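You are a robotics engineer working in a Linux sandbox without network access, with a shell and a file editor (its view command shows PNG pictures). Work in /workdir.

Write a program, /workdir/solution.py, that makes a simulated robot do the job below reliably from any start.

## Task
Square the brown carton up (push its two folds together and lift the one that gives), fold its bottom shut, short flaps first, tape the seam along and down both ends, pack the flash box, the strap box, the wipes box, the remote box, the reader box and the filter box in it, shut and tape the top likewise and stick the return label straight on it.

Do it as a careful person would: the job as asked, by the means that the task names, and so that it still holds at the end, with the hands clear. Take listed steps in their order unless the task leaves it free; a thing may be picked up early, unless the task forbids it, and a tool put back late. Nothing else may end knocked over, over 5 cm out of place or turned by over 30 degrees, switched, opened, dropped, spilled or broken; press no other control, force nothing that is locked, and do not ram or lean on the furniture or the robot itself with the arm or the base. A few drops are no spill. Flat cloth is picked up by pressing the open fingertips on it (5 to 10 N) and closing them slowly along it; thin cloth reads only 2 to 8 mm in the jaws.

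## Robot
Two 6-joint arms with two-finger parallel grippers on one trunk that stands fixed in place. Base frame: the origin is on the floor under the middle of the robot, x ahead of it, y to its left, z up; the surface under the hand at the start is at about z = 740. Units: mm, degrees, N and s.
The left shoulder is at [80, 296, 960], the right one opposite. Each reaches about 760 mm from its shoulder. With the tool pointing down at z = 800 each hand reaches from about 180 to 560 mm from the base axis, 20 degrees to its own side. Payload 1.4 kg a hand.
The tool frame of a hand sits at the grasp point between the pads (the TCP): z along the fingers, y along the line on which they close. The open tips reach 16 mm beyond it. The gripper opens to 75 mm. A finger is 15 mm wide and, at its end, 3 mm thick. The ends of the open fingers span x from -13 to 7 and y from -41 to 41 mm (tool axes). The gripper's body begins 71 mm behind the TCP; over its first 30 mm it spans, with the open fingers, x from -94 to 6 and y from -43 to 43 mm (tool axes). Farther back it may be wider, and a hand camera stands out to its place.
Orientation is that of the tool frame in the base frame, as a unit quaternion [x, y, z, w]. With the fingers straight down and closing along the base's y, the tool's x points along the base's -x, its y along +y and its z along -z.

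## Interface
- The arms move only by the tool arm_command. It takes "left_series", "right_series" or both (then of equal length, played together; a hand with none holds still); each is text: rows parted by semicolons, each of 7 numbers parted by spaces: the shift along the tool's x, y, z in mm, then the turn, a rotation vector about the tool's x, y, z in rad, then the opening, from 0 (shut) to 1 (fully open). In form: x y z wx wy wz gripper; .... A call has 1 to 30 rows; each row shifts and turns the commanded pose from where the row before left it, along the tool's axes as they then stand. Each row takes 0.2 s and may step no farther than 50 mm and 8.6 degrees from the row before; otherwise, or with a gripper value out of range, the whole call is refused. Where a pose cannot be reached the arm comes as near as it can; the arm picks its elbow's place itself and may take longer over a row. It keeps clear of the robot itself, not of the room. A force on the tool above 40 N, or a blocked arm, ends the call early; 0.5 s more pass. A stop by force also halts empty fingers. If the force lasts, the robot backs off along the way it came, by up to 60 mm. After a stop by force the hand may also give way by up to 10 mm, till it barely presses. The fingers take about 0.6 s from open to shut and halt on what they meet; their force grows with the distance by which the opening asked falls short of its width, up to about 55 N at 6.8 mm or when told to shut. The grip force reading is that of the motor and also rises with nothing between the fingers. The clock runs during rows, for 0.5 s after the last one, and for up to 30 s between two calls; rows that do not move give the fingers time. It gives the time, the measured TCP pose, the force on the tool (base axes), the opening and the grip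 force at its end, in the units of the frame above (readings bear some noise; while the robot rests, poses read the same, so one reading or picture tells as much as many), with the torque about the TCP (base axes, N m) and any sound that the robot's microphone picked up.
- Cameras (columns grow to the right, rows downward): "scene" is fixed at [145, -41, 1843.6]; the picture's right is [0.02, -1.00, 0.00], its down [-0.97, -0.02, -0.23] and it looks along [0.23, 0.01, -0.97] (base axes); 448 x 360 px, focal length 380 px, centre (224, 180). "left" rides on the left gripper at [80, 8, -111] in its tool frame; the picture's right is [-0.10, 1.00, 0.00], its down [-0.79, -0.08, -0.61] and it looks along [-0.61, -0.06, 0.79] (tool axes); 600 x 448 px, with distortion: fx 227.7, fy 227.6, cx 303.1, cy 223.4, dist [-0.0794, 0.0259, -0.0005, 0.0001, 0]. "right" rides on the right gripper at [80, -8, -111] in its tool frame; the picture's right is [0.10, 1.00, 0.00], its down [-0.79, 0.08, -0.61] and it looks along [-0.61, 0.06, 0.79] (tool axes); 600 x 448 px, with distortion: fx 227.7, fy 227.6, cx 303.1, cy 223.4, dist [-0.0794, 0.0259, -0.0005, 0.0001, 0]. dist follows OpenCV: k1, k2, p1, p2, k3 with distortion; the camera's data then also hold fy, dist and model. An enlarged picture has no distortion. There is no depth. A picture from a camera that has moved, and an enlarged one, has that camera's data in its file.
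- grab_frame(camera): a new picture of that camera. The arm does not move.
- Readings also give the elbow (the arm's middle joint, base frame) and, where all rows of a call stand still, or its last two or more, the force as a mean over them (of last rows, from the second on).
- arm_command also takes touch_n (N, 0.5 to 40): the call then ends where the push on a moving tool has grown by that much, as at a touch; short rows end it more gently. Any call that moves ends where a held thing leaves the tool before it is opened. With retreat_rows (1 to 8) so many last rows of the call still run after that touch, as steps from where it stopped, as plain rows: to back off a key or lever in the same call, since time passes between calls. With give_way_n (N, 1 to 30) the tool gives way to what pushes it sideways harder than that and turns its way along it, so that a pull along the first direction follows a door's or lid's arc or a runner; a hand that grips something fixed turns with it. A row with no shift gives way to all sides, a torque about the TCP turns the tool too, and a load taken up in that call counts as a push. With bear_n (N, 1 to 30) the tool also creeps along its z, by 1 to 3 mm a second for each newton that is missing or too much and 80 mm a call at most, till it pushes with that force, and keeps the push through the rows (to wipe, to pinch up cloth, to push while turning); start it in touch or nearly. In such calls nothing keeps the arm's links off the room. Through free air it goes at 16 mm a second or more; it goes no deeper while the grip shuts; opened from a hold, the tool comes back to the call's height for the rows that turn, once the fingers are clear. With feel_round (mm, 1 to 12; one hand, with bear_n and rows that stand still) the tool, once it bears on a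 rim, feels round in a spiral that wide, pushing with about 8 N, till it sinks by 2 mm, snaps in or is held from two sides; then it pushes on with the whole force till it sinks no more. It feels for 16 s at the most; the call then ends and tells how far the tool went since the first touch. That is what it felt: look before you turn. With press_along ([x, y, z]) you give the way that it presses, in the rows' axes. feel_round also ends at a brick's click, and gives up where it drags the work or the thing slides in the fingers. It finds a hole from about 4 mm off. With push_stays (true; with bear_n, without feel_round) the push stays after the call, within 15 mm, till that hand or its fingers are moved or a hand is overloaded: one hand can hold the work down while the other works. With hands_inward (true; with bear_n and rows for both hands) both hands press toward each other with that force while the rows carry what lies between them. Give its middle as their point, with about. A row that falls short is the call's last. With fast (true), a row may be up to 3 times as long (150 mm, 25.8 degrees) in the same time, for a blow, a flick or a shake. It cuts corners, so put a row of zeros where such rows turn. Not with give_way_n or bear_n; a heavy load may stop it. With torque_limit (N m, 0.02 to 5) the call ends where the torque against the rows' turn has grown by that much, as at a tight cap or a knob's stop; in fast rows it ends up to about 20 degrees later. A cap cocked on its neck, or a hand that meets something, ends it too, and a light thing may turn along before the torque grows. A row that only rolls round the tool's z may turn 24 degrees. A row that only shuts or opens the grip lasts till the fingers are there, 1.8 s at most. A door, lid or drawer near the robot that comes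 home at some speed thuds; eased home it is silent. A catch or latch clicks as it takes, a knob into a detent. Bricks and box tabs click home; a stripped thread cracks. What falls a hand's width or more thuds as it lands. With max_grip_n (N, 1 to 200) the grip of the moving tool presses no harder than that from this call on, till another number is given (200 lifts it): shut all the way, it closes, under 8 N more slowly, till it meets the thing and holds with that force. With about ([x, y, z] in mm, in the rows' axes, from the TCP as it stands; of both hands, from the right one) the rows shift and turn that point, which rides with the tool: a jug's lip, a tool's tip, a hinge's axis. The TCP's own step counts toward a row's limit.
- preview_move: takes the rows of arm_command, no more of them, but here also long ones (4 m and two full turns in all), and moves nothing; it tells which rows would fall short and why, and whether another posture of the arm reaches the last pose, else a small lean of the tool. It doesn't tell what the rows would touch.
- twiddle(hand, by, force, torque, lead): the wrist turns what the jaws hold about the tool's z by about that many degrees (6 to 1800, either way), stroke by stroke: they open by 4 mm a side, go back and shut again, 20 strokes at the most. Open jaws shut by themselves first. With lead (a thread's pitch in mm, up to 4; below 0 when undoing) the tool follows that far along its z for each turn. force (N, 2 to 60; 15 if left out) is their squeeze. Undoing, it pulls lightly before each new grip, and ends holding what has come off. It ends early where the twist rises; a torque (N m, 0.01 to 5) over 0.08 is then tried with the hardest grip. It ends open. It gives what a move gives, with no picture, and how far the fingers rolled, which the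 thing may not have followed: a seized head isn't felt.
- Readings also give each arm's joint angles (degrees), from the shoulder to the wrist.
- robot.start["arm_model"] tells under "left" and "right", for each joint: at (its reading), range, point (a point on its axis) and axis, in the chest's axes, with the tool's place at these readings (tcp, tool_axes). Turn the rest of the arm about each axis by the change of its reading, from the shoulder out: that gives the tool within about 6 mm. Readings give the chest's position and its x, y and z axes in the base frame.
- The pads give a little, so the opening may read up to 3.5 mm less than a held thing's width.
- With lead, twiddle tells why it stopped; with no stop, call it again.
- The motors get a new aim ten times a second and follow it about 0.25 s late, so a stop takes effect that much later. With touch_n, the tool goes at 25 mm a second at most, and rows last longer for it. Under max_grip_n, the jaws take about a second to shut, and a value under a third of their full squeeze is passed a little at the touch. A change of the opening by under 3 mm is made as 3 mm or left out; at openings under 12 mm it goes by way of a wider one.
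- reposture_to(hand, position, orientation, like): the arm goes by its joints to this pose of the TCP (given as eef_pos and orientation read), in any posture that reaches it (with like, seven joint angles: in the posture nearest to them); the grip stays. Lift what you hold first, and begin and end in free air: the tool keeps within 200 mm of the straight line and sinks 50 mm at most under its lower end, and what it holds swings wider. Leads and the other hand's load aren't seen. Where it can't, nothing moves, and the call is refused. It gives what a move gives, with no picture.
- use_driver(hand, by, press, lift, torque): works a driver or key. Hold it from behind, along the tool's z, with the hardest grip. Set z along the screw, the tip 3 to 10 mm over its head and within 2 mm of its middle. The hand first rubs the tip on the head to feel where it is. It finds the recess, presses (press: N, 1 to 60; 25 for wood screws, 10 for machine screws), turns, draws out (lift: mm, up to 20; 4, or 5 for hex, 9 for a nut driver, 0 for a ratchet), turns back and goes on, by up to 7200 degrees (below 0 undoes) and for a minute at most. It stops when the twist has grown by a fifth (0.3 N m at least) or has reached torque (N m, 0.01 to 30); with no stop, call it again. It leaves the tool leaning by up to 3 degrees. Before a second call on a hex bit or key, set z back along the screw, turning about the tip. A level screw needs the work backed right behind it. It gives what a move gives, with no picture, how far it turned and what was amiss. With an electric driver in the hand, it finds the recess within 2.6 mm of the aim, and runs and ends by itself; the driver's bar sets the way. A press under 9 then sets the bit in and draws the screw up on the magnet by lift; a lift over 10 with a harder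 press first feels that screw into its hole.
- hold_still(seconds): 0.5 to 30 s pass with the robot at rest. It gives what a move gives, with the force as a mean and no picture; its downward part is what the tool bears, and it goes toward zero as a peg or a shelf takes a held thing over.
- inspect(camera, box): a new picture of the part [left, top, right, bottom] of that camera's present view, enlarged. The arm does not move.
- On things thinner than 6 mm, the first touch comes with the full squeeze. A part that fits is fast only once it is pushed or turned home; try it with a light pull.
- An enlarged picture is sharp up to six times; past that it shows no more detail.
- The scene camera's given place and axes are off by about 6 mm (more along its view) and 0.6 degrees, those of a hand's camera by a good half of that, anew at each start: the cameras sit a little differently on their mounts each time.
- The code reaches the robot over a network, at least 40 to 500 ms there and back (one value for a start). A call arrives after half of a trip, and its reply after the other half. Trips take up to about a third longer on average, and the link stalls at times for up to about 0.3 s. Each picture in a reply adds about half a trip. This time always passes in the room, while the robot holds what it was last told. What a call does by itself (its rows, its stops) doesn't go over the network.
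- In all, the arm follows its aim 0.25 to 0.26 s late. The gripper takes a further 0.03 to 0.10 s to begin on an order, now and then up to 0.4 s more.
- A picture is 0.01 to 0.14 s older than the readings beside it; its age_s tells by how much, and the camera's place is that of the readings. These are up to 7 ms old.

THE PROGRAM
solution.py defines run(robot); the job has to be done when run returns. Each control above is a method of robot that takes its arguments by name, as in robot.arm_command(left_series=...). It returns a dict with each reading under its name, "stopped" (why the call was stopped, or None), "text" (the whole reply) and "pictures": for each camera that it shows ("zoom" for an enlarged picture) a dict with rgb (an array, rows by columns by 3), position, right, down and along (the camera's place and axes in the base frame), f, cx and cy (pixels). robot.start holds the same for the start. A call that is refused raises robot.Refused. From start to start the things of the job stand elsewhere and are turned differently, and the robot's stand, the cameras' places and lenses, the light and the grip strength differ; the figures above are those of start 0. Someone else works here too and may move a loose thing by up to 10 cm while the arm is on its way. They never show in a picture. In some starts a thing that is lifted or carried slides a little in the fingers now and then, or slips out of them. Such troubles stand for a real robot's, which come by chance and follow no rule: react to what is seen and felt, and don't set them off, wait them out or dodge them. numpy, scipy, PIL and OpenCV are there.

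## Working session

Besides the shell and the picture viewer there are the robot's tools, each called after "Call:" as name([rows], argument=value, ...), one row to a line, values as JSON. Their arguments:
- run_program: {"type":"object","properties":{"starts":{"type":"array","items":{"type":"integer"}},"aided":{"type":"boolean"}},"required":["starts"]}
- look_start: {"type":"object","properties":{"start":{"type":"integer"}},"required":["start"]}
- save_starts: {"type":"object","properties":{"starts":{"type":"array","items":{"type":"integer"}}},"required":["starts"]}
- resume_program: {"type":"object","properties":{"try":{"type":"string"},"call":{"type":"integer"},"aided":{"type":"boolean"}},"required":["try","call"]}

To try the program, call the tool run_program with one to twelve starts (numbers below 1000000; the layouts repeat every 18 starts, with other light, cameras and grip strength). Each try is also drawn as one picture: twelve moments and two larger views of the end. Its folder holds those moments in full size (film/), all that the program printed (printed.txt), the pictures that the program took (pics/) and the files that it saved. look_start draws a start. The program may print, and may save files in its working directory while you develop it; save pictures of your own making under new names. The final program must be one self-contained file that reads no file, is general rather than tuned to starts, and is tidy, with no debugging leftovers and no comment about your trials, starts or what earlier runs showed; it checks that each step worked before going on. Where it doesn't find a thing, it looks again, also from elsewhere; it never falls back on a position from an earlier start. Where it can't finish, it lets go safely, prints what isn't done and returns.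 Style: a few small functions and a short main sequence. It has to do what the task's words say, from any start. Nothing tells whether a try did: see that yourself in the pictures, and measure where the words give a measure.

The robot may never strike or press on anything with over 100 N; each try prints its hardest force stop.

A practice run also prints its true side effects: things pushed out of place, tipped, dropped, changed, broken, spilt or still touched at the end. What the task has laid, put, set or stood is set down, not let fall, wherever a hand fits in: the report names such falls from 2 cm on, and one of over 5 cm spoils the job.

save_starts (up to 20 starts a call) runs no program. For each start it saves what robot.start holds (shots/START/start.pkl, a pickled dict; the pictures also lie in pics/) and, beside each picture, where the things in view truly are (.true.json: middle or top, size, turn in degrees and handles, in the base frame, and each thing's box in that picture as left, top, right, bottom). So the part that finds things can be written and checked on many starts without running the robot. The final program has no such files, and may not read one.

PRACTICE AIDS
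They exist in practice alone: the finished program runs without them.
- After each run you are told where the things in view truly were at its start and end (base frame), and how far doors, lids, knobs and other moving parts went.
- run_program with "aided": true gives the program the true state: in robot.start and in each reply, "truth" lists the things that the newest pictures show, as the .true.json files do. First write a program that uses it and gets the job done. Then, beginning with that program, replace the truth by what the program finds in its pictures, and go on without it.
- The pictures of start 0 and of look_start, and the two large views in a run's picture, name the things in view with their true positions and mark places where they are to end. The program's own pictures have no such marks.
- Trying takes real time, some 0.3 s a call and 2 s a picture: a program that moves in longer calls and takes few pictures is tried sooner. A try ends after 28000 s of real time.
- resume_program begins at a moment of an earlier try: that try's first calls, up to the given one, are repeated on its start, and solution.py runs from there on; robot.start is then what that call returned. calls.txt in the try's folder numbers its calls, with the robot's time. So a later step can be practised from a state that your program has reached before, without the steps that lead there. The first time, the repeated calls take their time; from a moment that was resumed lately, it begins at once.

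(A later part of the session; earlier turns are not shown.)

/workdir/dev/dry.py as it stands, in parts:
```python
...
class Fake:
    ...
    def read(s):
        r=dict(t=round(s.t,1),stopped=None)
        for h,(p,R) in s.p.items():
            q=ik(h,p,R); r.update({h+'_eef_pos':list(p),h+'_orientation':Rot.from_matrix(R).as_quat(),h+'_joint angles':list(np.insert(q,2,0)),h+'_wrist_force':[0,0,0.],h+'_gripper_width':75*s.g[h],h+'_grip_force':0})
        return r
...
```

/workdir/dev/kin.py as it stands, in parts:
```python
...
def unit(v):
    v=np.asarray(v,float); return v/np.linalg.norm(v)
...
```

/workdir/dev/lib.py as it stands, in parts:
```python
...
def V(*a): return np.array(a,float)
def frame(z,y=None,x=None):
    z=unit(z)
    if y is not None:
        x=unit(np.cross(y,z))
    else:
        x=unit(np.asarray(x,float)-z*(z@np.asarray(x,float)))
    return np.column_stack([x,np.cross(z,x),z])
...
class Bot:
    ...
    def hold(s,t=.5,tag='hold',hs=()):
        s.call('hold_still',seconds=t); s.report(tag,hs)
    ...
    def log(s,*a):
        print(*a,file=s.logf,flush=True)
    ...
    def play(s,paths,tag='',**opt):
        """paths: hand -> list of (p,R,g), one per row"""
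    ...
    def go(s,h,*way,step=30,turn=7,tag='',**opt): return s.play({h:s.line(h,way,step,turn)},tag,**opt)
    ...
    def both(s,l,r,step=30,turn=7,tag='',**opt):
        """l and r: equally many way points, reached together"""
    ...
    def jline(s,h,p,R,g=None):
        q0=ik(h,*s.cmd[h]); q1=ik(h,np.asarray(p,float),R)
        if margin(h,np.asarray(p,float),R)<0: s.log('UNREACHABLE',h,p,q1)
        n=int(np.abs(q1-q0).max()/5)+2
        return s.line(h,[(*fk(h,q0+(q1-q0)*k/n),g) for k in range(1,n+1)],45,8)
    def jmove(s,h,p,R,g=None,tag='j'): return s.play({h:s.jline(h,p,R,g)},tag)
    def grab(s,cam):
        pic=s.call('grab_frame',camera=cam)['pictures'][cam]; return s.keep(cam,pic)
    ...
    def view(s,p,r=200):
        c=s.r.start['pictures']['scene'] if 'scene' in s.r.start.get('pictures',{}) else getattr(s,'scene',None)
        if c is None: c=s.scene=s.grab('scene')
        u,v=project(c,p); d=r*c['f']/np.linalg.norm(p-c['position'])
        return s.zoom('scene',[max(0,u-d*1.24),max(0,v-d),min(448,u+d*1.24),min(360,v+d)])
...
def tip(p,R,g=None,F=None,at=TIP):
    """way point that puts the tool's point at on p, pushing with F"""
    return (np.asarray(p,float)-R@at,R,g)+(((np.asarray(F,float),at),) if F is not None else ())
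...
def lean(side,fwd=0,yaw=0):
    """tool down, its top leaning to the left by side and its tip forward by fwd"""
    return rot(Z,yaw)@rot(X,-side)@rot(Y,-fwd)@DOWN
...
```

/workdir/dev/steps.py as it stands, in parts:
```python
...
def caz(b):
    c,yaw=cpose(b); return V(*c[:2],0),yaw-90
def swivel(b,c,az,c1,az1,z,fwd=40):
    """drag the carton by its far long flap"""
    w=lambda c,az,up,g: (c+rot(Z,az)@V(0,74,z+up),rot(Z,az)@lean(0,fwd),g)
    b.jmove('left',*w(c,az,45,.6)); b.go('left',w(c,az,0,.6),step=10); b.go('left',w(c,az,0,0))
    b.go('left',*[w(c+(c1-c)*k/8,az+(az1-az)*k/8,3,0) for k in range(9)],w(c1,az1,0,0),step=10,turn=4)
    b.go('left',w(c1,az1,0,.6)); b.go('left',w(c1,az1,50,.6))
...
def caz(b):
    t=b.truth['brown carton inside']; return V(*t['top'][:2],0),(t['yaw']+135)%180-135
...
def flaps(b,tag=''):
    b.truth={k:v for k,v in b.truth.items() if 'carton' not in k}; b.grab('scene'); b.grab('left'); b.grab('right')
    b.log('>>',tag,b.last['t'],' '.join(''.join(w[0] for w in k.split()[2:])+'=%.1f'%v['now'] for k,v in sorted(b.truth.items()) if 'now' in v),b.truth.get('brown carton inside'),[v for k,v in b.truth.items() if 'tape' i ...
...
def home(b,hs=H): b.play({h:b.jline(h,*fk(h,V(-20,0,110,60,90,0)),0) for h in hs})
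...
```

View /workdir/pics/m.png

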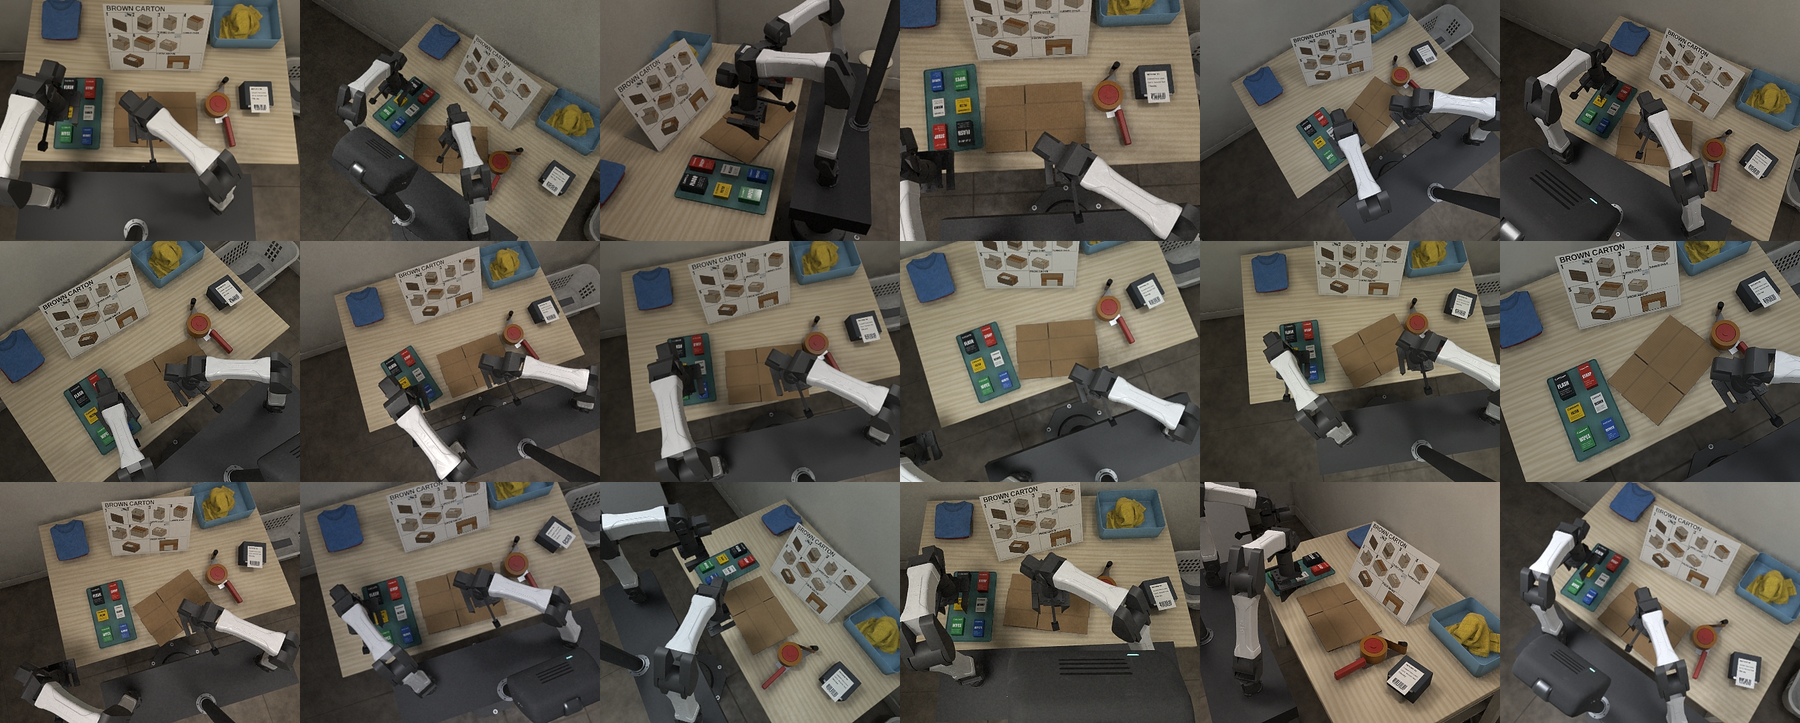

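```bash
cd /workdir; cat >> dev/steps.py <<'E'
BOX={'flash':(52,88,40),'strap':(44,90,32),'wipes':(48,76,28),'remote':(40,74,26),'reader':(42,66,22),'filter':(54,54,20)}
def corridor(a): return np.interp(a,(-20,-10,0,10,20,30,40),(-30,-11,8,27,45,61,75))
def packbox(b,name,c,az,y,floor,a0,off,a1,s=None):
    """a0: lean at the pick; off: grip's place along the box; a1: lean at the set-down"""
    t=b.truth[name+' box']; w,l,h=BOX[name]; yaw=(t['yaw']+180)%180-90; G=rot(Z,yaw); M=rot(Z,az); L='left'
    up=max(h-4,22); p=V(*t['centre'])+G@V(off,0,up-h/2); R=lean(0,a0,yaw); g=min(1,(w+24)/75)
    b.jmove(L,p+G@V(-20,0,70),R,g); b.go(L,(p+Z*35,R,g),(p,R,g),step=12); b.go(L,(p,R,0),max_grip_n=15); b.hold(.5)
    b.go(L,(p+Z*30,R,0),(p+G@V(-20,0,70),R,0),step=12); b.hold(1,'held',[L])
    s=corridor(a1) if s is None else s; tl=-y*.36
    at=lambda s,y,z,a,tl: (V(*c[:2],z)+M@V(s,y,0),lean(tl,a,az),0)
    ae=max(a1,14); se=min(corridor(ae)+6,100-l/2+off)
    b.jmove(L,V(390,230,985),lean(0,max(a0,15),-10),0); b.jmove(L,*at(se,0,985,ae,0))
    zz=floor+up+2
    way=[at(se,0,930,ae,0),at((se+s)/2,y*.3,865,(ae+a1)/2,tl*.3),at(s,y,zz+30,a1,tl),at(s,y,zz,a1,tl)]
    b.go(L,*way,step=10); b.hold(.5); g=(w+10)/75; b.go(L,(None,None,g)); b.view(c+Z*800,130)
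    b.go(L,*[(p,R,g) for p,R,_ in way[-2::-1]],(*at(se,0,985,ae,0)[:2],g),step=15)
    b.jmove(L,V(390,230,985),lean(0,15,-10)); b.view(c+Z*800,130); c1,az1=caz(b); t=b.truth[name+' box']
    b.log('>>',name,'carton',c1,az1,'box',rot(Z,-az1)@(V(*t['centre'])-c1),t['yaw']-az1,t['tilt']); return c1,az1
E
cat > dev/exp.py <<'E'
from steps import *
def run(robot):
    b=Bot(robot); b.grab('scene'); c,az=caz(b)
    swivel(b,c,az,V(455,35,0),-22,900,40); b.jmove('left',V(390,230,985),lean(0,15,-10)); b.view(c+Z*800,130); c,az=caz(b); b.log(c,az)
    c,az=packbox(b,'strap',c,az,-35,748,28,0,28)
    c,az=packbox(b,'flash',c,az,35,748,28,0,28)
    c,az=packbox(b,'remote',c,az,-35,748,0,22,-5)
    c,az=packbox(b,'wipes',c,az,35,748,0,22,-5)
    c,az=packbox(b,'reader',c,az,-33,780,20,0,22)
    c,az=packbox(b,'filter',c,az,33,788,20,0,22)
    home(b)
E
cd dev; python3 dry.py 78 189
```

```text
UNREACHABLE left [446.2  -2.  985. ] None
#236 t=408.9 j l tip[396.3 228.9 969.1] e[0. 0. 0.] r[ 0. -0. -0.] F[0. 0. 0.] w0.0 q[12 10 93 63 90  6]  Traceback (most recent call last):
  File "/workdir/dev/dry.py", line 31, in <module>
    try: exp.run(Fake())
         ~~~~~~~^^^^^^^^
  File "/workdir/dev/exp.py", line 7, in run
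    c,az=packbox(b,'remote',c,az,-35,748,0,22,-5)
         ~~~~~~~^^^^^^^^^^^^^^^^^^^^^^^^^^^^^^^^^
  File "/workdir/dev/steps.py", line 176, in packbox
    b.jmove(L,V(390,230,985),lean(0,max(a0,15),-10),0); b.jmove(L,*at(se,0,985,ae,0))
                                                        ~~~~~~~^^^^^^^^^^^^^^^^^^^^^^
  File "/workdir/dev/lib.py", line 149, in jmove
    def jmove(s,h,p,R,g=None,tag='j'): return s.play({h:s.jline(h,p,R,g)},tag)
                                                        ~~~~~~~^^^^^^^^^
  File "/workdir/dev/lib.py", line 147, in jline
    n=int(np.abs(q1-q0).max()/5)+2
                 ~~^~~
TypeError: unsupported operand type(s) for -: 'NoneType' and 'float'
```

```bash
cd /workdir; python3 - <<'E'
s=open('dev/steps.py').read()
s=s.replace("ae=max(a1,14); se=min(corridor(ae)+6,100-l/2+off)","ae=max(a1,24); se=min(corridor(ae)+4,98-l/2+off)")
s=s.replace("way=[at(se,0,930,ae,0),at((se+s)/2,y*.3,865,(ae+a1)/2,tl*.3),at(s,y,zz+30,a1,tl),at(s,y,zz,a1,tl)]","am=(ae+a1)/2; way=[at(se,0,930,ae,0),at(corridor(am),0,880,am,0),at(s,y*.5,840,a1,tl*.5),at(s,y,zz+30,a1,tl),at(s,y,zz,a1,tl)]")
open('dev/steps.py','w').write(s)
s=open('dev/exp.py').read().replace('V(455,35,0)','V(425,45,0)'); open('dev/exp.py','w').write(s)
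E
cd dev; python3 dry.py 78 189
```

```text
CLIPPED left [36.9 67.3 33.9 87.2 91.7 40.8]
CLIPPED left [36.9 67.3 33.9 87.2 91.7 40.8]
#290 t=485.1  r tip[ 317.6 -393.8  935.9] e[-0. -0.  0.] r[-0. -0. -0.] F[0. 0. 0.] w0.0 q[-21  -1 112  58  89   4]  
```

Call:
resume_program(try="078_start0", call=189, aided=true)

```text
start 0: the program ran to its end; ended at 488 s after 63 calls; force stops 0; side effects: rt wipes is still touched; picture: runs/079_start0/film.png
truly, at the start (base frame, mm): brown carton middle [400.0, 5.0, 742.0], turned -90.0 degrees; flash box middle [530.0, 314.0, 764.0], turned -90.0 degrees; brown carton inside top [355.0, 5.0, 818.0], turned -90.0 degrees; strap box middle [530.0, 224.0, 760.0], turned -90.0 degrees; wipes box middle [325.0, 314.0, 758.0], turned -90.0 degrees; remote box middle [317.0, 224.0, 757.0], turned -90.0 degrees; reader box middle [420.0, 224.0, 755.0], turned -90.0 degrees; filter box middle [425.0, 314.0, 754.0], turned -90.0 degrees; return label middle [474.0, -510.0, 815.0], turned -90.0 degrees; brown carton front bottom flap middle [311.0, 5.0, 742.0], turned to 0.0 degrees (shut 90.0, open 0.0); brown carton left bottom flap middle [315.0, 40.0, 748.0], turned to 0.0 degrees (shut 90.0, open 0.0); brown carton back bottom flap middle [311.0, -145.0, 751.0], turned to 0.0 degrees (shut 90.0, open 0.0); brown carton left wall middle [400.0, 40.0, 748.0], turned to 2.0 degrees (shut 90.0, open 0.0); brown carton back wall middle [400.0, -145.0, 751.0], turned to 178.0 degrees (shut 90.0, open 0.0); loan tray middle [425.0, 270.0, 746.0], turned -90.0 degrees; brown carton front top flap middle [489.0, 5.0, 742.0], turned to 0.0 degrees (shut 90.0, open 0.0)
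truly, at the end (base frame, mm): brown carton middle [404.0, -54.0, 792.0], turned 160.0 degrees; flash box middle [494.0, 30.0, 767.0], turned -110.0 degrees; brown carton inside top [431.0, 18.0, 748.0], turned 160.0 degrees; strap box middle [470.0, -20.0, 763.0], turned -116.0 degrees; wipes box middle [463.0, 2.0, 968.0], turned -112.0 degrees; remote box middle [317.0, 219.0, 757.0], turned -88.0 degrees; filter box middle [425.0, 314.0, 754.0], turned -90.0 degrees; return label middle [474.0, -510.0, 815.0], turned -90.0 degrees; brown carton left top flap middle [536.0, -21.0, 877.0], turned to -1.4 degrees (shut 90.0, open 0.0); brown carton front top flap middle [403.0, -54.0, 881.0], turned to -1.4 degrees (shut 90.0, open 0.0); brown carton back top flap middle [458.0, 90.0, 881.0], turned to -0.1 degrees (shut 90.0, open 0.0); brown carton right top flap middle [327.0, 57.0, 877.0], turned to 1.1 degrees (shut 90.0, open 0.0); red tape gun middle [308.0, -334.0, 769.0], turned 80.0 degrees; brown carton left wall middle [536.0, -21.0, 792.0], turned to 90.1 degrees (shut 90.0, open 0.0); brown carton back wall middle [458.0, 90.0, 792.0], turned to 89.9 degrees (shut 90.0, open 0.0); brown carton left bottom flap middle [500.0, -7.0, 745.0], turned to 89.8 degrees (shut 90.0, open 0.0)
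truly, parts that move: brown carton front bottom flap turns from 90 (shut) to 0 (open) degrees: 0 at the start, 0 to 90.2 on the way, 90.1 at the end; brown carton left bottom flap turns from 90 (shut) to 0 (open) degrees: 0 at the start, 0 to 90 on the way, 89.8 at the end; brown carton back bottom flap turns from 90 (shut) to 0 (open) degrees: 0 at the start, 0 to 90.3 on the way, 90.1 at the end; brown carton left wall turns from 90 (shut) to 0 (open) degrees: 2 at the start, 2 to 90.1 on the way, 90.1 at the end; brown carton back wall turns from 90 (shut) to 0 (open) degrees: 178 at the start, 89.9 to 178 on the way, 89.9 at the end; brown carton front top flap turns from 90 (shut) to 0 (open) degrees: 0 at the start, -3 to 0.8 on the way, -1.4 at the end; brown carton right bottom flap turns from 90 (shut) to 0 (open) degrees: 90 at the start, 89.8 to 90 on the way, 89.8 at the end; brown carton back top flap turns from 90 (shut) to 0 (open) degrees: 0.5 at the start, -0.1 to 0.5 on the way, -0.1 at the end
```

```bash
cd /workdir; W=200 tools/l 200 | grep -v '^#[0-9]* t=[0-9.]* \(j \)\?[lr] tip.*\] $' | cut -c1-170; python3 tools/pm.py -c 4 -k scenez
```

```text
/workdir/runs/079_start0
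resumed from /workdir/runs/078_start0/state.pk 189
[422. 36. 0.] -21.0
#205 t=381.9 held l tip[520.4 223.6 822.] e[0.8 -0.3 -5.9] r[0.1 0.3 -0.5] F[0.5 0.2 -0.6] w43.5 q[11 33 98 22 95 13] 
>> strap carton [427. 28. 0.] -21.0 box [51.1 -38.2 763.] -90.0 0
#220 t=414.7 held l tip[517.4 313.2 827.8] e[-2.1 -0.8 -7.9] r[0.1 0.9 -0.3] F[0.8 -0.4 -0.6] w51.7 q[-2 30 100 22 89 2] 
>> flash carton [431. 24. 0.] -20.0 box [55.7 34.1 767.] -90.0 0
#234 t=445.0 l tip[323.7 224.4 812.5] e[0. 0. 0.] r[0. 0. 0.] F[1.6 -0.2 -0.3] w28.9 q[14 20 119 42 90 18] row 7 (left hand): the held thing left the tool; the commanded 
#235 t=446.7 held l tip[323.7 225.1 812.1] e[-0. 0.7 -0.4] r[-0. -0.1 -0.] F[0.1 -1. 0.] w0.0 q[14 20 119 42 90 17] 
CLIPPED left [34.8 74.3 19.8 89.6 82.3 17.9]
CLIPPED left [34.8 74.3 19.8 89.6 82.3 17.9]
>> remote carton [431. 18. 0.] -20.0 box [-175.9 149.9 757.] -68.0 0
#250 t=481.6 held l tip[329.6 314.6 818.9] e[0.5 0.6 -2.1] r[-0. -0.3 -0.1] F[0.4 -0.2 0.2] w47.6 q[-2 18 120 43 90 1] 
UNREACHABLE left [483.1 -0.9 985.] [36.3 56.6 19.4 80.9 96.5 14.9]
.play({h:s.line(h,way,step,turn)},tag,**opt)
 ~~~~~~^^^^^^^^^^^^^^^^^^^^^^^^^^^^^^^^^^^^^^^
 File "/workdir/dev/lib.py", line 76, in play
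 paths=s.finer(paths); n=max(len(v) for v in paths.values())
 File "/workdir/dev/lib.py", line 108, in finer
 p,R,g,*pu=path[min(j,len(path)-1)]; u=pu[0] if pu else (V(0,0,0),last[h][3][1]); new[h]=(p,R,g,u); r=s.toraw(h,p,R,u)
 ~~~~~~~^^^^^^^^^
 File "/workdir/dev/lib.py", line 59, in toraw
 raise RuntimeError(f'OUT OF REACH {h} {p}')
RuntimeError: OUT OF REACH left [442.2 26.3 853.3]
/workdir/runs/079_start0 (1792, 720) 7
```

View /workdir/pics/m.png

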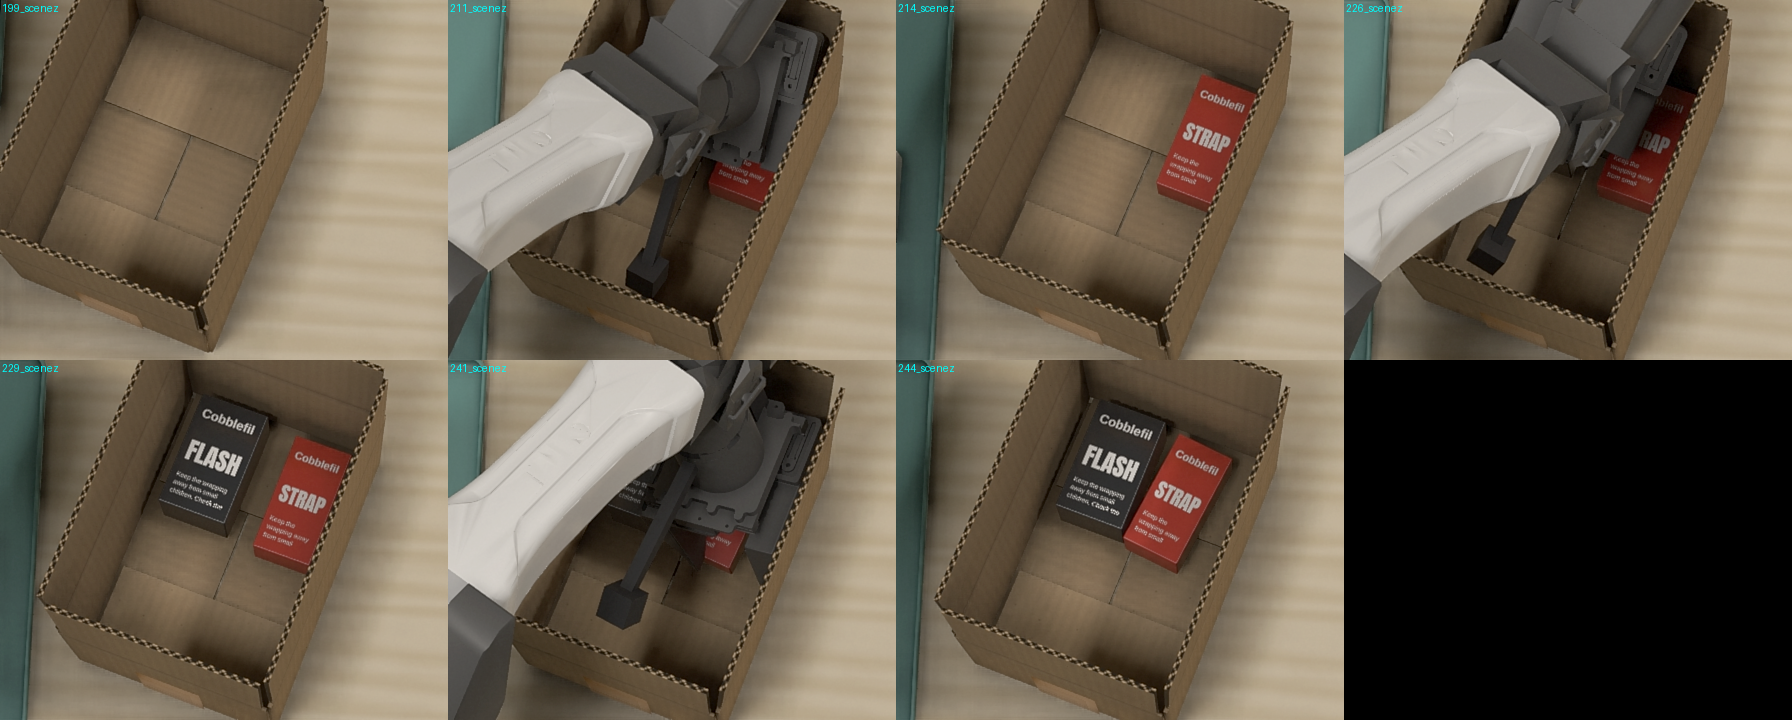

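```bash
cd /workdir; grep '^#23[0-4]' runs/079_start0/log.txt | cut -c1-150; cat >> dev/steps.py <<'E'
def corridor(a): return np.interp(a,(-25,-15,0,10,20,30,40),(-48,-30,3,22,41,58,74))
def packbox(b,name,c,az,y,floor,a0,a1,s=None):
    t=b.truth[name+' box']; w,l,h=BOX[name]; yaw=(t['yaw']+180)%180-90; G=rot(Z,yaw); M=rot(Z,az); L='left'
    up=max(h-4,22); p=V(*t['centre'])+G@V(0,0,up-h/2); R=lean(0,a0,yaw); g=min(1,(w+24)/75)
    b.jmove(L,p+G@V(-20,0,70),R,g); b.go(L,(p+Z*35,R,g),(p,R,g),step=12); b.go(L,(p,R,0),max_grip_n=25); b.hold(.5)
    b.go(L,(p+Z*30,R,0),(p+G@V(-20,0,70),R,0),step=12)
    s=corridor(a1) if s is None else s; tl=-y*.42
    at=lambda s,y,z,a,tl: (V(*c[:2],z)+M@V(s,y,0),lean(tl,a,az),0)
    ae=max(a1,5); se=corridor(ae)
    b.jmove(L,V(360,230,985),lean(0,max(a0,15),-45),0); b.jmove(L,*at(se,0,980,ae,-8))
    zz=floor+up+4
    way=[at(se,0,900,ae,0),at(s,y*.3,840,a1,tl*.3),at(s,y,zz+30,a1,tl),at(s,y,zz,a1,tl)]
    b.go(L,*way,step=10); b.hold(.5); g=(w+8)/75; b.go(L,(None,None,g))
    b.go(L,*[(p,R,g) for p,R,_ in way[-2::-1]],(*at(se,0,960,ae,-8)[:2],g),step=15)
    b.jmove(L,V(360,260,985),lean(0,15,-20)); b.view(c+Z*800,130); c1,az1=caz(b); t=b.truth[name+' box']
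    b.log('>>',name,'carton',c1,az1,'box',rot(Z,-az1)@(V(*t['centre'])-c1),t['yaw']-az1,t['tilt']); return c1,az1
E
cat > dev/exp.py <<'E'
from steps import *
def run(robot):
    b=Bot(robot); b.grab('scene'); c,az=caz(b)
    swivel(b,c,az,V(385,25,0),-90,900,45); b.jmove('left',V(390,230,985),lean(0,15,-10)); b.view(c+Z*800,130); c,az=caz(b); b.log(c,az)
    if abs(az+90)>10: c,az=V(385,25,0),-90
    for a in(('strap',33,748,28,28),('flash',-33,748,28,28),('remote',33,748,-10,-18),('wipes',-33,748,-10,-18),('reader',33,780,20,26),('filter',-33,788,20,26)):
        c1,az1=packbox(b,a[0],c,az,*a[1:])
        if abs(az1+90)<10: c,az=c1,az1
    home(b)
E
cd dev; python3 dry.py 78 189
```

```text
#230 t=437.2 j l tip[322.5 224.4 820.8] e[1.4 0.4 1.8] r[ 0.2 -0.3 -0.3] F[0.6 0.8 1. ] w64.9 q[ 15  18 118  44  90  18]  
#231 t=439.3  l tip[342.  223.5 751. ] e[ 0.9 -0.5  2. ] r[ 0.2 -0.3 -0.1] F[-1.   0.  -0.2] w64.9 q[ 14  32 118  31  90  17]  
#232 t=441.9  l tip[341.6 224.6 749.5] e[0.6 0.6 0.5] r[ 0.1 -0.1  0. ] F[0.1 0.2 1.1] w40.1 q[ 14  32 118  31  90  17]  
#234 t=445.0  l tip[323.7 224.4 812.5] e[0. 0. 0.] r[0. 0. 0.] F[ 1.6 -0.2 -0.3] w28.9 q[ 14  20 119  42  90  18] row 7 (left hand): the held thing le
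#278 t=481.5  r tip[ 317.6 -393.8  935.9] e[-0. -0.  0.] r[-0. -0. -0.] F[0. 0. 0.] w0.0 q[-21  -1 112  58  89   4]  
```

Call:
resume_program(try="078_start0", call=189, aided=true)

```text
start 0: the program ran to its end; ended at 555 s after 89 calls; force stops 0; side effects: none; picture: runs/080_start0/film.png
truly, at the start (base frame, mm): brown carton middle [400.0, 5.0, 742.0], turned -90.0 degrees; flash box middle [530.0, 314.0, 764.0], turned -90.0 degrees; brown carton inside top [355.0, 5.0, 818.0], turned -90.0 degrees; strap box middle [530.0, 224.0, 760.0], turned -90.0 degrees; wipes box middle [325.0, 314.0, 758.0], turned -90.0 degrees; remote box middle [317.0, 224.0, 757.0], turned -90.0 degrees; reader box middle [420.0, 224.0, 755.0], turned -90.0 degrees; filter box middle [425.0, 314.0, 754.0], turned -90.0 degrees; return label middle [474.0, -510.0, 815.0], turned -90.0 degrees; brown carton front bottom flap middle [311.0, 5.0, 742.0], turned to 0.0 degrees (shut 90.0, open 0.0); brown carton left bottom flap middle [315.0, 40.0, 748.0], turned to 0.0 degrees (shut 90.0, open 0.0); brown carton back bottom flap middle [311.0, -145.0, 751.0], turned to 0.0 degrees (shut 90.0, open 0.0); brown carton left wall middle [400.0, 40.0, 748.0], turned to 2.0 degrees (shut 90.0, open 0.0); brown carton back wall middle [400.0, -145.0, 751.0], turned to 178.0 degrees (shut 90.0, open 0.0); loan tray middle [425.0, 270.0, 746.0], turned -90.0 degrees; brown carton front top flap middle [489.0, 5.0, 742.0], turned to 0.0 degrees (shut 90.0, open 0.0)
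truly, at the end (base frame, mm): brown carton middle [301.0, -9.0, 792.0], turned 93.0 degrees; flash box middle [346.0, -59.0, 767.0], turned -176.0 degrees; strap box middle [418.0, -54.0, 763.0], turned -177.0 degrees; wipes box middle [359.0, 10.0, 781.0], turned -176.0 degrees; remote box middle [414.0, 23.0, 776.0], turned -177.0 degrees; reader box middle [417.0, -59.0, 790.0], turned -180.0 degrees; filter box middle [356.0, -78.0, 797.0], turned -179.0 degrees; return label middle [474.0, -510.0, 815.0], turned -90.0 degrees; red tape gun middle [308.0, -334.0, 769.0], turned 80.0 degrees; loan tray middle [425.0, 270.0, 746.0], turned -90.0 degrees; label feeder middle [500.0, -510.0, 777.0], turned -90.0 degrees; brown carton left top flap middle [384.0, -118.0, 877.0], turned to -1.3 degrees (shut 90.0, open 0.0); brown carton right top flap middle [373.0, 105.0, 877.0], turned to 1.0 degrees (shut 90.0, open 0.0); brown carton left wall middle [384.0, -117.0, 792.0], turned to 90.1 degrees (shut 90.0, open 0.0); brown carton right wall middle [373.0, 106.0, 792.0], turned to 90.1 degrees (shut 90.0, open 0.0); brown carton left bottom flap middle [382.0, -79.0, 745.0], turned to 89.7 degrees (shut 90.0, open 0.0)
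truly, parts that move: brown carton front bottom flap turns from 90 (shut) to 0 (open) degrees: 0 at the start, 0 to 90.1 on the way, 90 at the end; brown carton left bottom flap turns from 90 (shut) to 0 (open) degrees: 0 at the start, 0 to 89.8 on the way, 89.7 at the end; brown carton back bottom flap turns from 90 (shut) to 0 (open) degrees: 0 at the start, 0 to 90.2 on the way, 90 at the end; brown carton left wall turns from 90 (shut) to 0 (open) degrees: 2 at the start, 2 to 90.1 on the way, 90.1 at the end; brown carton back wall turns from 90 (shut) to 0 (open) degrees: 178 at the start, 89.9 to 178 on the way, 89.9 at the end; brown carton front top flap turns from 90 (shut) to 0 (open) degrees: 0 at the start, 0 to 0.7 on the way, 0.7 at the end; brown carton back top flap turns from 90 (shut) to 0 (open) degrees: 0.5 at the start, 0.2 to 0.6 on the way, 0.5 at the end; brown carton right top flap turns from 90 (shut) to 0 (open) degrees: 1.1 at the start, 1 to 1.1 on the way, 1 at the end
```

```bash
cd /workdir; W=200 tools/l 200 | grep -v '^#[0-9]* t=[0-9.]* \(j \)\?[lr] tip.*\] $' | cut -c1-170; tools/l 1; python3 tools/pm.py -c 4 -s .8 -k scenez
```

```text
/workdir/runs/080_start0
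resumed from /workdir/runs/078_start0/state.pk 189
[382. 19. 0.] -89.0
>> strap carton [381. 12. 0.] -88.0 box [51.3 36.2 763.] -90.0 0
>> flash carton [377. 4. 0.] -88.0 box [50.8 -34.8 767.] -90.0 0
#233 t=453.7 l tip[420.9 29.3 787.9] e[7.6 -13.9 30.1] r[-2.8 -2.3 -0.5] F[-2.3 0.9 5.1] w39.4 q[48 59 62 62 112 -33] {'the left forearm leant on something, up to 8 N': '
#235 t=456.0 l tip[422.5 24.2 785.2] e[9. -18.6 27.5] r[-4. -2.6 -1.] F[-1.5 0.2 2.] w47.3 q[49 59 62 60 111 -34] {'the left forearm leant on something, up to 11 N': ''}
#236 t=459.9 l tip[380. -11.6 936.] e[0.3 0.2 -7.3] r[0.3 0.6 -0.4] F[-0.8 1.5 -1.1] w47.6 q[49 40 57 75 93 -37] {'the left forearm leant on something, up to 9 N': ''}
>> remote carton [385. 5. 0.] -91.0 box [-20.6 33.6 778.] 270.0 32
CLIPPED left [47.3 65.1 48. 87.4 95. -40.9]
#246 t=483.6 l tip[366.1 21.7 795.7] e[15.9 -21.2 36.5] r[-5.3 -5.1 -0.5] F[0.4 0.3 5.7] w46.9 q[48 66 46 84 93 -42] {'the left forearm leant on something, up to 9 N': ''
#248 t=486.0 l tip[367.4 18.5 793.3] e[17.1 -24.3 34.2] r[-5.7 -5.5 -0.8] F[-0.7 0.1 2.1] w55.8 q[48 66 46 83 93 -42] {'the left forearm leant on something, up to 11 N': 
CLIPPED left [47.2 67.6 46.9 88.6 92.4 -41.9]
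#249 t=489.8 l tip[386.1 -12. 936.1] e[-0.7 -1. -7.2] r[0.2 0.5 -0.7] F[-0.2 -0.2 -0.8] w55.8 q[48 41 56 75 92 -40] {'the left forearm leant on something, up to 10 N': ''
>> wipes carton [385. 5. 0.] -91.0 box [-15.7 -18.3 781.] -88.0 49
>> reader carton [380. -4. 0.] -88.0 box [55.3 36.1 790.] 267.0 0
>> filter carton [378. -5. 0.] -87.0 box [71.7 -25.8 797.] -92.0 0
/workdir/runs/080_start0
#278 t=555.1 r tip[322.1 -391.3 935.4] e[4.4 2.3 -0.5] r[0.5 -0.1 0.3] F[-0.2 0.4 0.2] w0.0 q[-21 0 112 58 89 4] 
/workdir/runs/080_start0 (1432, 576) 7
```

View /workdir/pics/m.png

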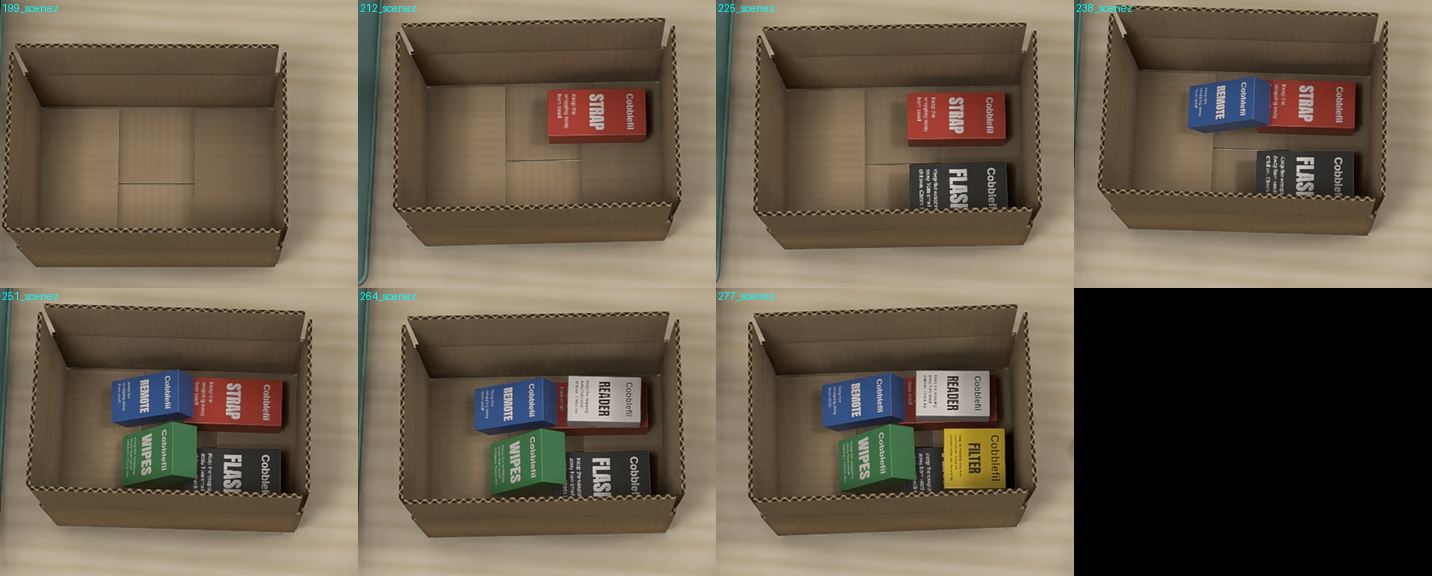

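```bash
cd /workdir; cat >> dev/steps.py <<'E'
def shove(b,c,az):
    M=rot(Z,az); L='left'; g=56/75
    at=lambda s,z,a: tip(V(*c[:2],z)+M@V(s,0,0),lean(0,a,az),g,None,V(3,0,16))
    b.jmove(L,*at(72,935,38)[:2],g); b.go(L,at(76,850,38),at(78,760,38),step=12)
    b.go(L,at(60,759,28),at(40,758,18),at(20,758,8),at(-3,758,-3),step=6); b.go(L,at(4,765,0),at(8,850,2),at(20,935,12),step=12)
    b.jmove(L,V(360,260,985),lean(0,15,-20)); b.view(c+Z*800,130); c1,az1=caz(b)
    b.log('>> shove',c1,az1,[rot(Z,-az1)@(V(*b.truth[n+' box']['centre'])-c1) for n in('remote','wipes')]); return c1,az1
def topshort(b,c,yaw,zh,deep):
    M=rot(Z,yaw)
    def w(h,be,r=62,lift=0):
        s=S[h]; d=V(0,-s*np.sin(be*D),np.cos(be*D)); n=V(0,s*np.cos(be*D),np.sin(be*D))
        side=np.interp(be,(0,80,150,170),(45,30,18,8)); f=np.interp(be,(0,60,150),(20,8,3))
        return tip(V(*c[:2],zh)+M@(V(0,s*110,0)+d*r+n*(1.5+lift)),M@rot(Y,-f)@rot(X,-s*side)@DOWN@rot(Z,90*s),0,M@(-n*(3 if be>5 and not lift else 0)))
    b.play({h:b.jline(h,*w(h,0,r=100,lift=30)[:3]) for h in H}); b.both(*[[w(h,0,lift=20)] for h in H])
    b.both(*[[w(h,min(x,deep[h])) for x in np.linspace(0,138,12)] for h in H],step=10); b.hold(9); flaps(b)
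    b.both(*[[w(h,min(be,deep[h]),lift=2) for be in(125,105,85)]+[w(h,90,lift=120)] for h in H],step=10); flaps(b)
E
cat > dev/exp.py <<'E'
from steps import *
def run(robot):
    b=Bot(robot); b.grab('scene'); c,az=caz(b)
    swivel(b,c,az,V(385,35,0),-90,900,45); b.jmove('left',V(390,230,985),lean(0,15,-10)); b.view(c+Z*800,130); c,az=caz(b); b.log(c,az)
    if abs(az+90)>10: c,az=V(385,25,0),-90
    for a in(('remote',33,748,8,10),('wipes',-33,748,8,10),None,('strap',33,748,28,27),('flash',-33,748,28,27),('reader',33,780,20,26),('filter',-33,788,20,26)):
        c1,az1=packbox(b,a[0],c,az,*a[1:]) if a else shove(b,c,az)
        if abs(az1+90)<10: c,az=c1,az1
    home(b); topshort(b,c,az+90,839,dict(left=138,right=108)); home(b); b.view(c+Z*800,130)
E
cd dev; python3 dry.py 78 189
```

```text
#296 t=534.5  r tip[ 317.6 -393.8  935.9] e[-0. -0.  0.] r[-0. -0. -0.] F[0. 0. 0.] w0.0 q[-21  -1 112  58  89   4]  
```

Call:
resume_program(try="078_start0", call=189, aided=true)

```text
start 0: the program ran to its end; ended at 606 s after 108 calls; force stops 0; side effects: none; picture: runs/081_start0/film.png
truly, at the start (base frame, mm): brown carton middle [400.0, 5.0, 742.0], turned -90.0 degrees; flash box middle [530.0, 314.0, 764.0], turned -90.0 degrees; brown carton inside top [355.0, 5.0, 818.0], turned -90.0 degrees; strap box middle [530.0, 224.0, 760.0], turned -90.0 degrees; wipes box middle [325.0, 314.0, 758.0], turned -90.0 degrees; remote box middle [317.0, 224.0, 757.0], turned -90.0 degrees; reader box middle [420.0, 224.0, 755.0], turned -90.0 degrees; filter box middle [425.0, 314.0, 754.0], turned -90.0 degrees; return label middle [474.0, -510.0, 815.0], turned -90.0 degrees; brown carton front bottom flap middle [311.0, 5.0, 742.0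], turned to 0.0 degrees (shut 90.0, open 0.0); brown carton left bottom flap middle [315.0, 40.0, 748.0], turned to 0.0 degrees (shut 90.0, open 0.0); brown carton back bottom flap middle [311.0, -145.0, 751.0], turned to 0.0 degrees (shut 90.0, open 0.0); brown carton left wall middle [400.0, 40.0, 748.0], turned to 2.0 degrees (shut 90.0, open 0.0); brown carton back wall middle [400.0, -145.0, 751.0], turned to 178.0 degrees (shut 90.0, open 0.0); loan tray middle [425.0, 270.0, 746.0], turned -90.0 degrees; brown carton front top flap middle [489.0, 5.0, 742.0], turned to 0.0 degrees (shut 90.0, open 0.0)
truly, at the end (base frame, mm): brown carton middle [298.0, -23.0, 792.0], turned 100.0 degrees; flash box middle [347.0, -78.0, 786.0], turned -170.0 degrees; brown carton inside top [374.0, -10.0, 748.0], turned 100.0 degrees; strap box middle [397.0, -64.0, 769.0], turned -79.0 degrees; wipes box middle [336.0, -18.0, 759.0], turned -170.0 degrees; remote box middle [424.0, -4.0, 758.0], turned -163.0 degrees; reader box middle [433.0, -71.0, 784.0], turned -123.0 degrees; filter box middle [368.0, -94.0, 811.0], turned -170.0 degrees; return label middle [474.0, -510.0, 815.0], turned -90.0 degrees; red tape gun middle [308.0, -334.0, 769.0], turned 80.0 degrees; loan tray middle [425.0, 270.0, 746.0], turned -90.0 degrees; label feeder middle [500.0, -510.0, 777.0], turned -90.0 degrees; brown carton left wall middle [394.0, -120.0, 792.0], turned to 90.1 degrees (shut 90.0, open 0.0); brown carton left top flap middle [388.0, -88.0, 860.0], turned to 57.7 degrees (shut 90.0, open 0.0); brown carton right wall middle [354.0, 100.0, 792.0], turned to 90.1 degrees (shut 90.0, open 0.0); brown carton right top flap middle [360.0, 62.0, 840.0], turned to 88.6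 degrees (shut 90.0, open 0.0)
truly, parts that move: brown carton front bottom flap turns from 90 (shut) to 0 (open) degrees: 0 at the start, 0 to 90.1 on the way, 90 at the end; brown carton left bottom flap turns from 90 (shut) to 0 (open) degrees: 0 at the start, 0 to 89.8 on the way, 89.7 at the end; brown carton back bottom flap turns from 90 (shut) to 0 (open) degrees: 0 at the start, 0 to 90.2 on the way, 90 at the end; brown carton left wall turns from 90 (shut) to 0 (open) degrees: 2 at the start, 2 to 90.1 on the way, 90.1 at the end; brown carton back wall turns from 90 (shut) to 0 (open) degrees: 178 at the start, 89.9 to 178 on the way, 89.9 at the end; brown carton front top flap turns from 90 (shut) to 0 (open) degrees: 0 at the start, -1.4 to 0.7 on the way, -1.4 at the end; brown carton back top flap turns from 90 (shut) to 0 (open) degrees: 0.5 at the start, -0.6 to 0.5 on the way, -0.6 at the end; brown carton right top flap turns from 90 (shut) to 0 (open) degrees: 1.1 at the start, 1 to 146.3 on the way, 88.6 at the end
```

```bash
cd /workdir; W=200 tools/l 200 | grep -v '^#[0-9]* t=[0-9.]* \(j \)\?[lr] tip.*\] $' | cut -c1-170; tools/l 1; python3 tools/pm.py -c 5 -s .7 -k scenez
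```

```text
/workdir/runs/081_start0
resumed from /workdir/runs/078_start0/state.pk 189
[383. 28. 0.] -89.0
>> remote carton [380. 17. 0.] -87.0 box [15.9 36.2 759.] -92.0 4
>> wipes carton [377. 13. 0.] -85.0 box [24.3 -32.2 760.] -89.0 4
>> shove [372. 16. 0.] -84.0 [array([2.8, 35.9, 758.]), array([2.1, -37.4, 759.])]
>> strap carton [376. 4. 0.] -82.0 box [59.8 22.9 781.] -82.0 24
>> flash carton [379. -3. 0.] -83.0 box [61.3 -33.7 786.] -90.0 28
>> reader carton [373. -10. 0.] -79.0 box [70.3 47.4 784.] -43.0 58
>> filter carton [373. -10. 0.] -80.0 box [80.9 -19.3 811.] -89.0 28
>> 592.7 bbf=90.0 btf=-0.6 ltf=97.6 lw=90.1 rbf=89.7 rtf=146.3 rw=90.1 {'name': 'brown carton inside', 'top': [374.0, -10.0, 748.0], 'size': [208.0, 138.0], 'yaw': 100.0}
>> 598.4 btf=-0.6 bw=89.9 ftf=-1.4 ltf=57.7 lw=90.1 rtf=88.6 rw=90.1 {'name': 'brown carton inside', 'top': [374.0, -10.0, 748.0], 'size': [208.0, 138.0], 'yaw': 100.0} [
/workdir/runs/081_start0
#296 t=605.8 r tip[323.4 -390.6 935.1] e[5.7 3. -0.8] r[0.4 -0.2 0.6] F[2.3 -0.4 0.2] w0.0 q[-20 0 112 58 89 4] 
/workdir/runs/081_start0 (1560, 502) 9
```

View /workdir/pics/m.png

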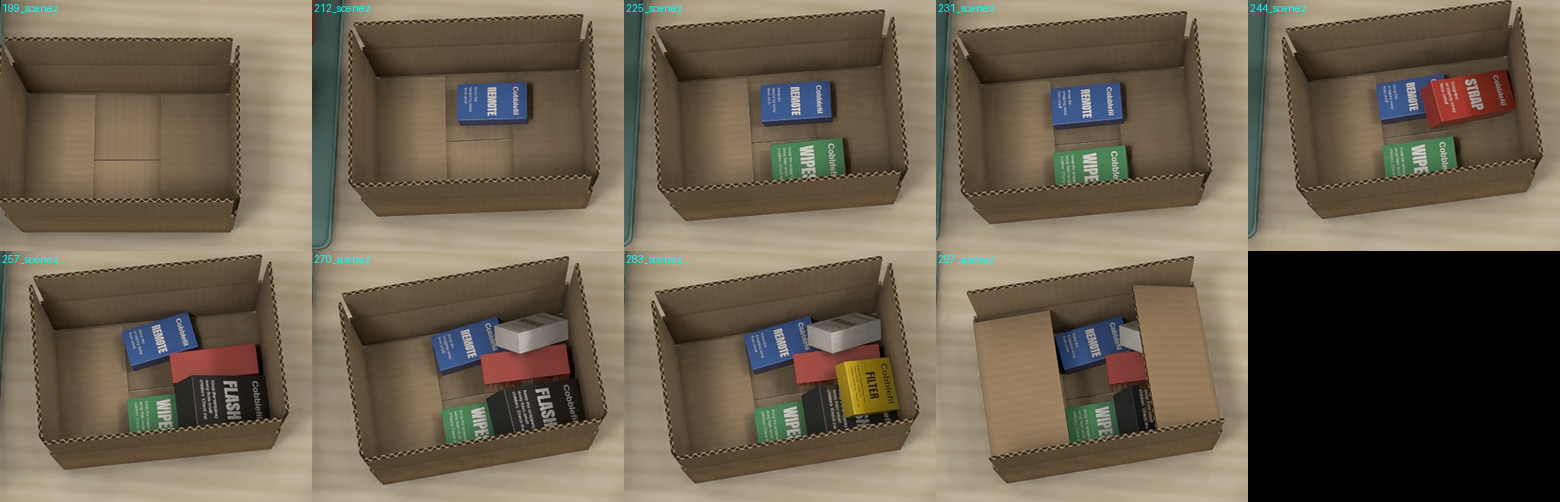

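```bash
cd /workdir; cat > dev/exp.py <<'E'
from steps import *
def run(robot):
    b=Bot(robot); sc=b.grab('scene'); P=V(470,230,1100); d=unit(sc['position']-P); z=unit(np.cross(d,V(0,-1,0))*-1)
    z*=np.sign(z[0])
    for R,g in((frame(z,x=-d),.6),(frame(z,y=d),.6),(frame(z,y=-d),0),(frame(z,x=-d),0)):
        b.jmove('left',P,R,g); b.hold(.5); b.view(P-z*110,125)
E
cd dev; python3 dry.py 78 189
```

```text
UNREACHABLE left [ 470.  230. 1100.] [  18.1   11.2  151.9 -107.9  105.1  -25. ]
CLIPPED left [ 14.3  12.  146.9 -90.4 103.8 -19.2]
CLIPPED left [ 14.3  12.  146.9 -90.4 103.8 -19.2]
UNREACHABLE left [ 470.  230. 1100.] [  22.1   28.8  143.6 -117.8  108.3 -117.3]
CLIPPED left [  18.9   14.5  151.  -110.2  105.6  -26.9]
UNREACHABLE left [ 470.  230. 1100.] [   5.9   19.1  151.7 -114.4   95.    72. ]
CLIPPED left [  22.1   30.6  142.8 -118.7  108.2 -109.7]
CLIPPED left [   9.8   23.4  149.4 -116.6   98.1   35.8]
UNREACHABLE left [ 470.  230. 1100.] [  18.1   11.2  151.9 -107.9  105.1  -25. ]
CLIPPED left [   7.1   21.1  151.2 -115.7   95.9   70. ]
#203 t=377.5 j l tip[ 506.7  221.3 1015.9] e[ 20.5  -7.1 -89.4] r[ 7.4 21.6 -0. ] F[0. 0. 0.] w0.0 q[ 19  14 151 -87 105 -22]  
```

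Call:
resume_program(try="078_start0", call=189, aided=true)

```text
start 0: the program ran to its end; ended at 387 s after 15 calls; force stops 0; side effects: none; picture: runs/082_start0/film.png
truly, at the start (base frame, mm): brown carton middle [400.0, 5.0, 742.0], turned -90.0 degrees; flash box middle [530.0, 314.0, 764.0], turned -90.0 degrees; brown carton inside top [355.0, 5.0, 818.0], turned -90.0 degrees; strap box middle [530.0, 224.0, 760.0], turned -90.0 degrees; wipes box middle [325.0, 314.0, 758.0], turned -90.0 degrees; remote box middle [317.0, 224.0, 757.0], turned -90.0 degrees; reader box middle [420.0, 224.0, 755.0], turned -90.0 degrees; filter box middle [425.0, 314.0, 754.0], turned -90.0 degrees; return label middle [474.0, -510.0, 815.0], turned -90.0 degrees; brown carton front bottom flap middle [311.0, 5.0, 742.0], turned to 0.0 degrees (shut 90.0, open 0.0); brown carton left bottom flap middle [315.0, 40.0, 748.0], turned to 0.0 degrees (shut 90.0, open 0.0); brown carton back bottom flap middle [311.0, -145.0, 751.0], turned to 0.0 degrees (shut 90.0, open 0.0); brown carton left wall middle [400.0, 40.0, 748.0], turned to 2.0 degrees (shut 90.0, open 0.0); brown carton back wall middle [400.0, -145.0, 751.0], turned to 178.0 degrees (shut 90.0, open 0.0); loan tray middle [425.0, 270.0, 746.0], turned -90.0 degrees; brown carton front top flap middle [489.0, 5.0, 742.0], turned to 0.0 degrees (shut 90.0, open 0.0)
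truly, at the end (base frame, mm): brown carton middle [407.0, -79.0, 792.0], turned -180.0 degrees; flash box middle [530.0, 314.0, 764.0], turned -90.0 degrees; brown carton inside top [406.0, -2.0, 748.0], turned -180.0 degrees; strap box middle [530.0, 224.0, 760.0], turned -90.0 degrees; wipes box middle [325.0, 314.0, 758.0], turned -90.0 degrees; remote box middle [317.0, 224.0, 757.0], turned -90.0 degrees; reader box middle [420.0, 224.0, 755.0], turned -90.0 degrees; filter box middle [425.0, 314.0, 754.0], turned -90.0 degrees; return label middle [474.0, -510.0, 815.0], turned -90.0 degrees; red tape gun middle [308.0, -334.0, 769.0], turned 80.0 degrees; brown carton back top flap middle [406.0, 74.0, 881.0], turned to 0.5 degrees (shut 90.0, open 0.0); label feeder middle [500.0, -510.0, 777.0], turned -90.0 degrees; brown carton left top flap middle [518.0, -1.0, 877.0], turned to 0.0 degrees (shut 90.0, open 0.0); brown carton front top flap middle [407.0, -79.0, 881.0], turned to 0.7 degrees (shut 90.0, open 0.0); brown carton back wall middle [406.0, 75.0, 792.0], turned to 89.9 degrees (shut 90.0, open 0.0); loan tray middle [425.0, 270.0, 746.0], turned -90.0 degrees
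truly, parts that move: brown carton front bottom flap turns from 90 (shut) to 0 (open) degrees: 0 at the start, 0 to 0 on the way, 0 at the end; brown carton left bottom flap turns from 90 (shut) to 0 (open) degrees: 0 at the start, 0 to 0 on the way, 0 at the end; brown carton back bottom flap turns from 90 (shut) to 0 (open) degrees: 0 at the start, 0 to 0 on the way, 0 at the end; brown carton left wall turns from 90 (shut) to 0 (open) degrees: 2 at the start, 2 to 2 on the way, 2 at the end; brown carton back wall turns from 90 (shut) to 0 (open) degrees: 178 at the start, 89.9 to 178 on the way, 89.9 at the end; brown carton front top flap turns from 90 (shut) to 0 (open) degrees: 0 at the start, 0 to 0.7 on the way, 0.7 at the end; brown carton back top flap turns from 90 (shut) to 0 (open) degrees: 0.5 at the start, 0.5 to 0.5 on the way, 0.5 at the end; brown carton right top flap turns from 90 (shut) to 0 (open) degrees: 1.1 at the start, 1.1 to 1.1 on the way, 1.1 at the end
```

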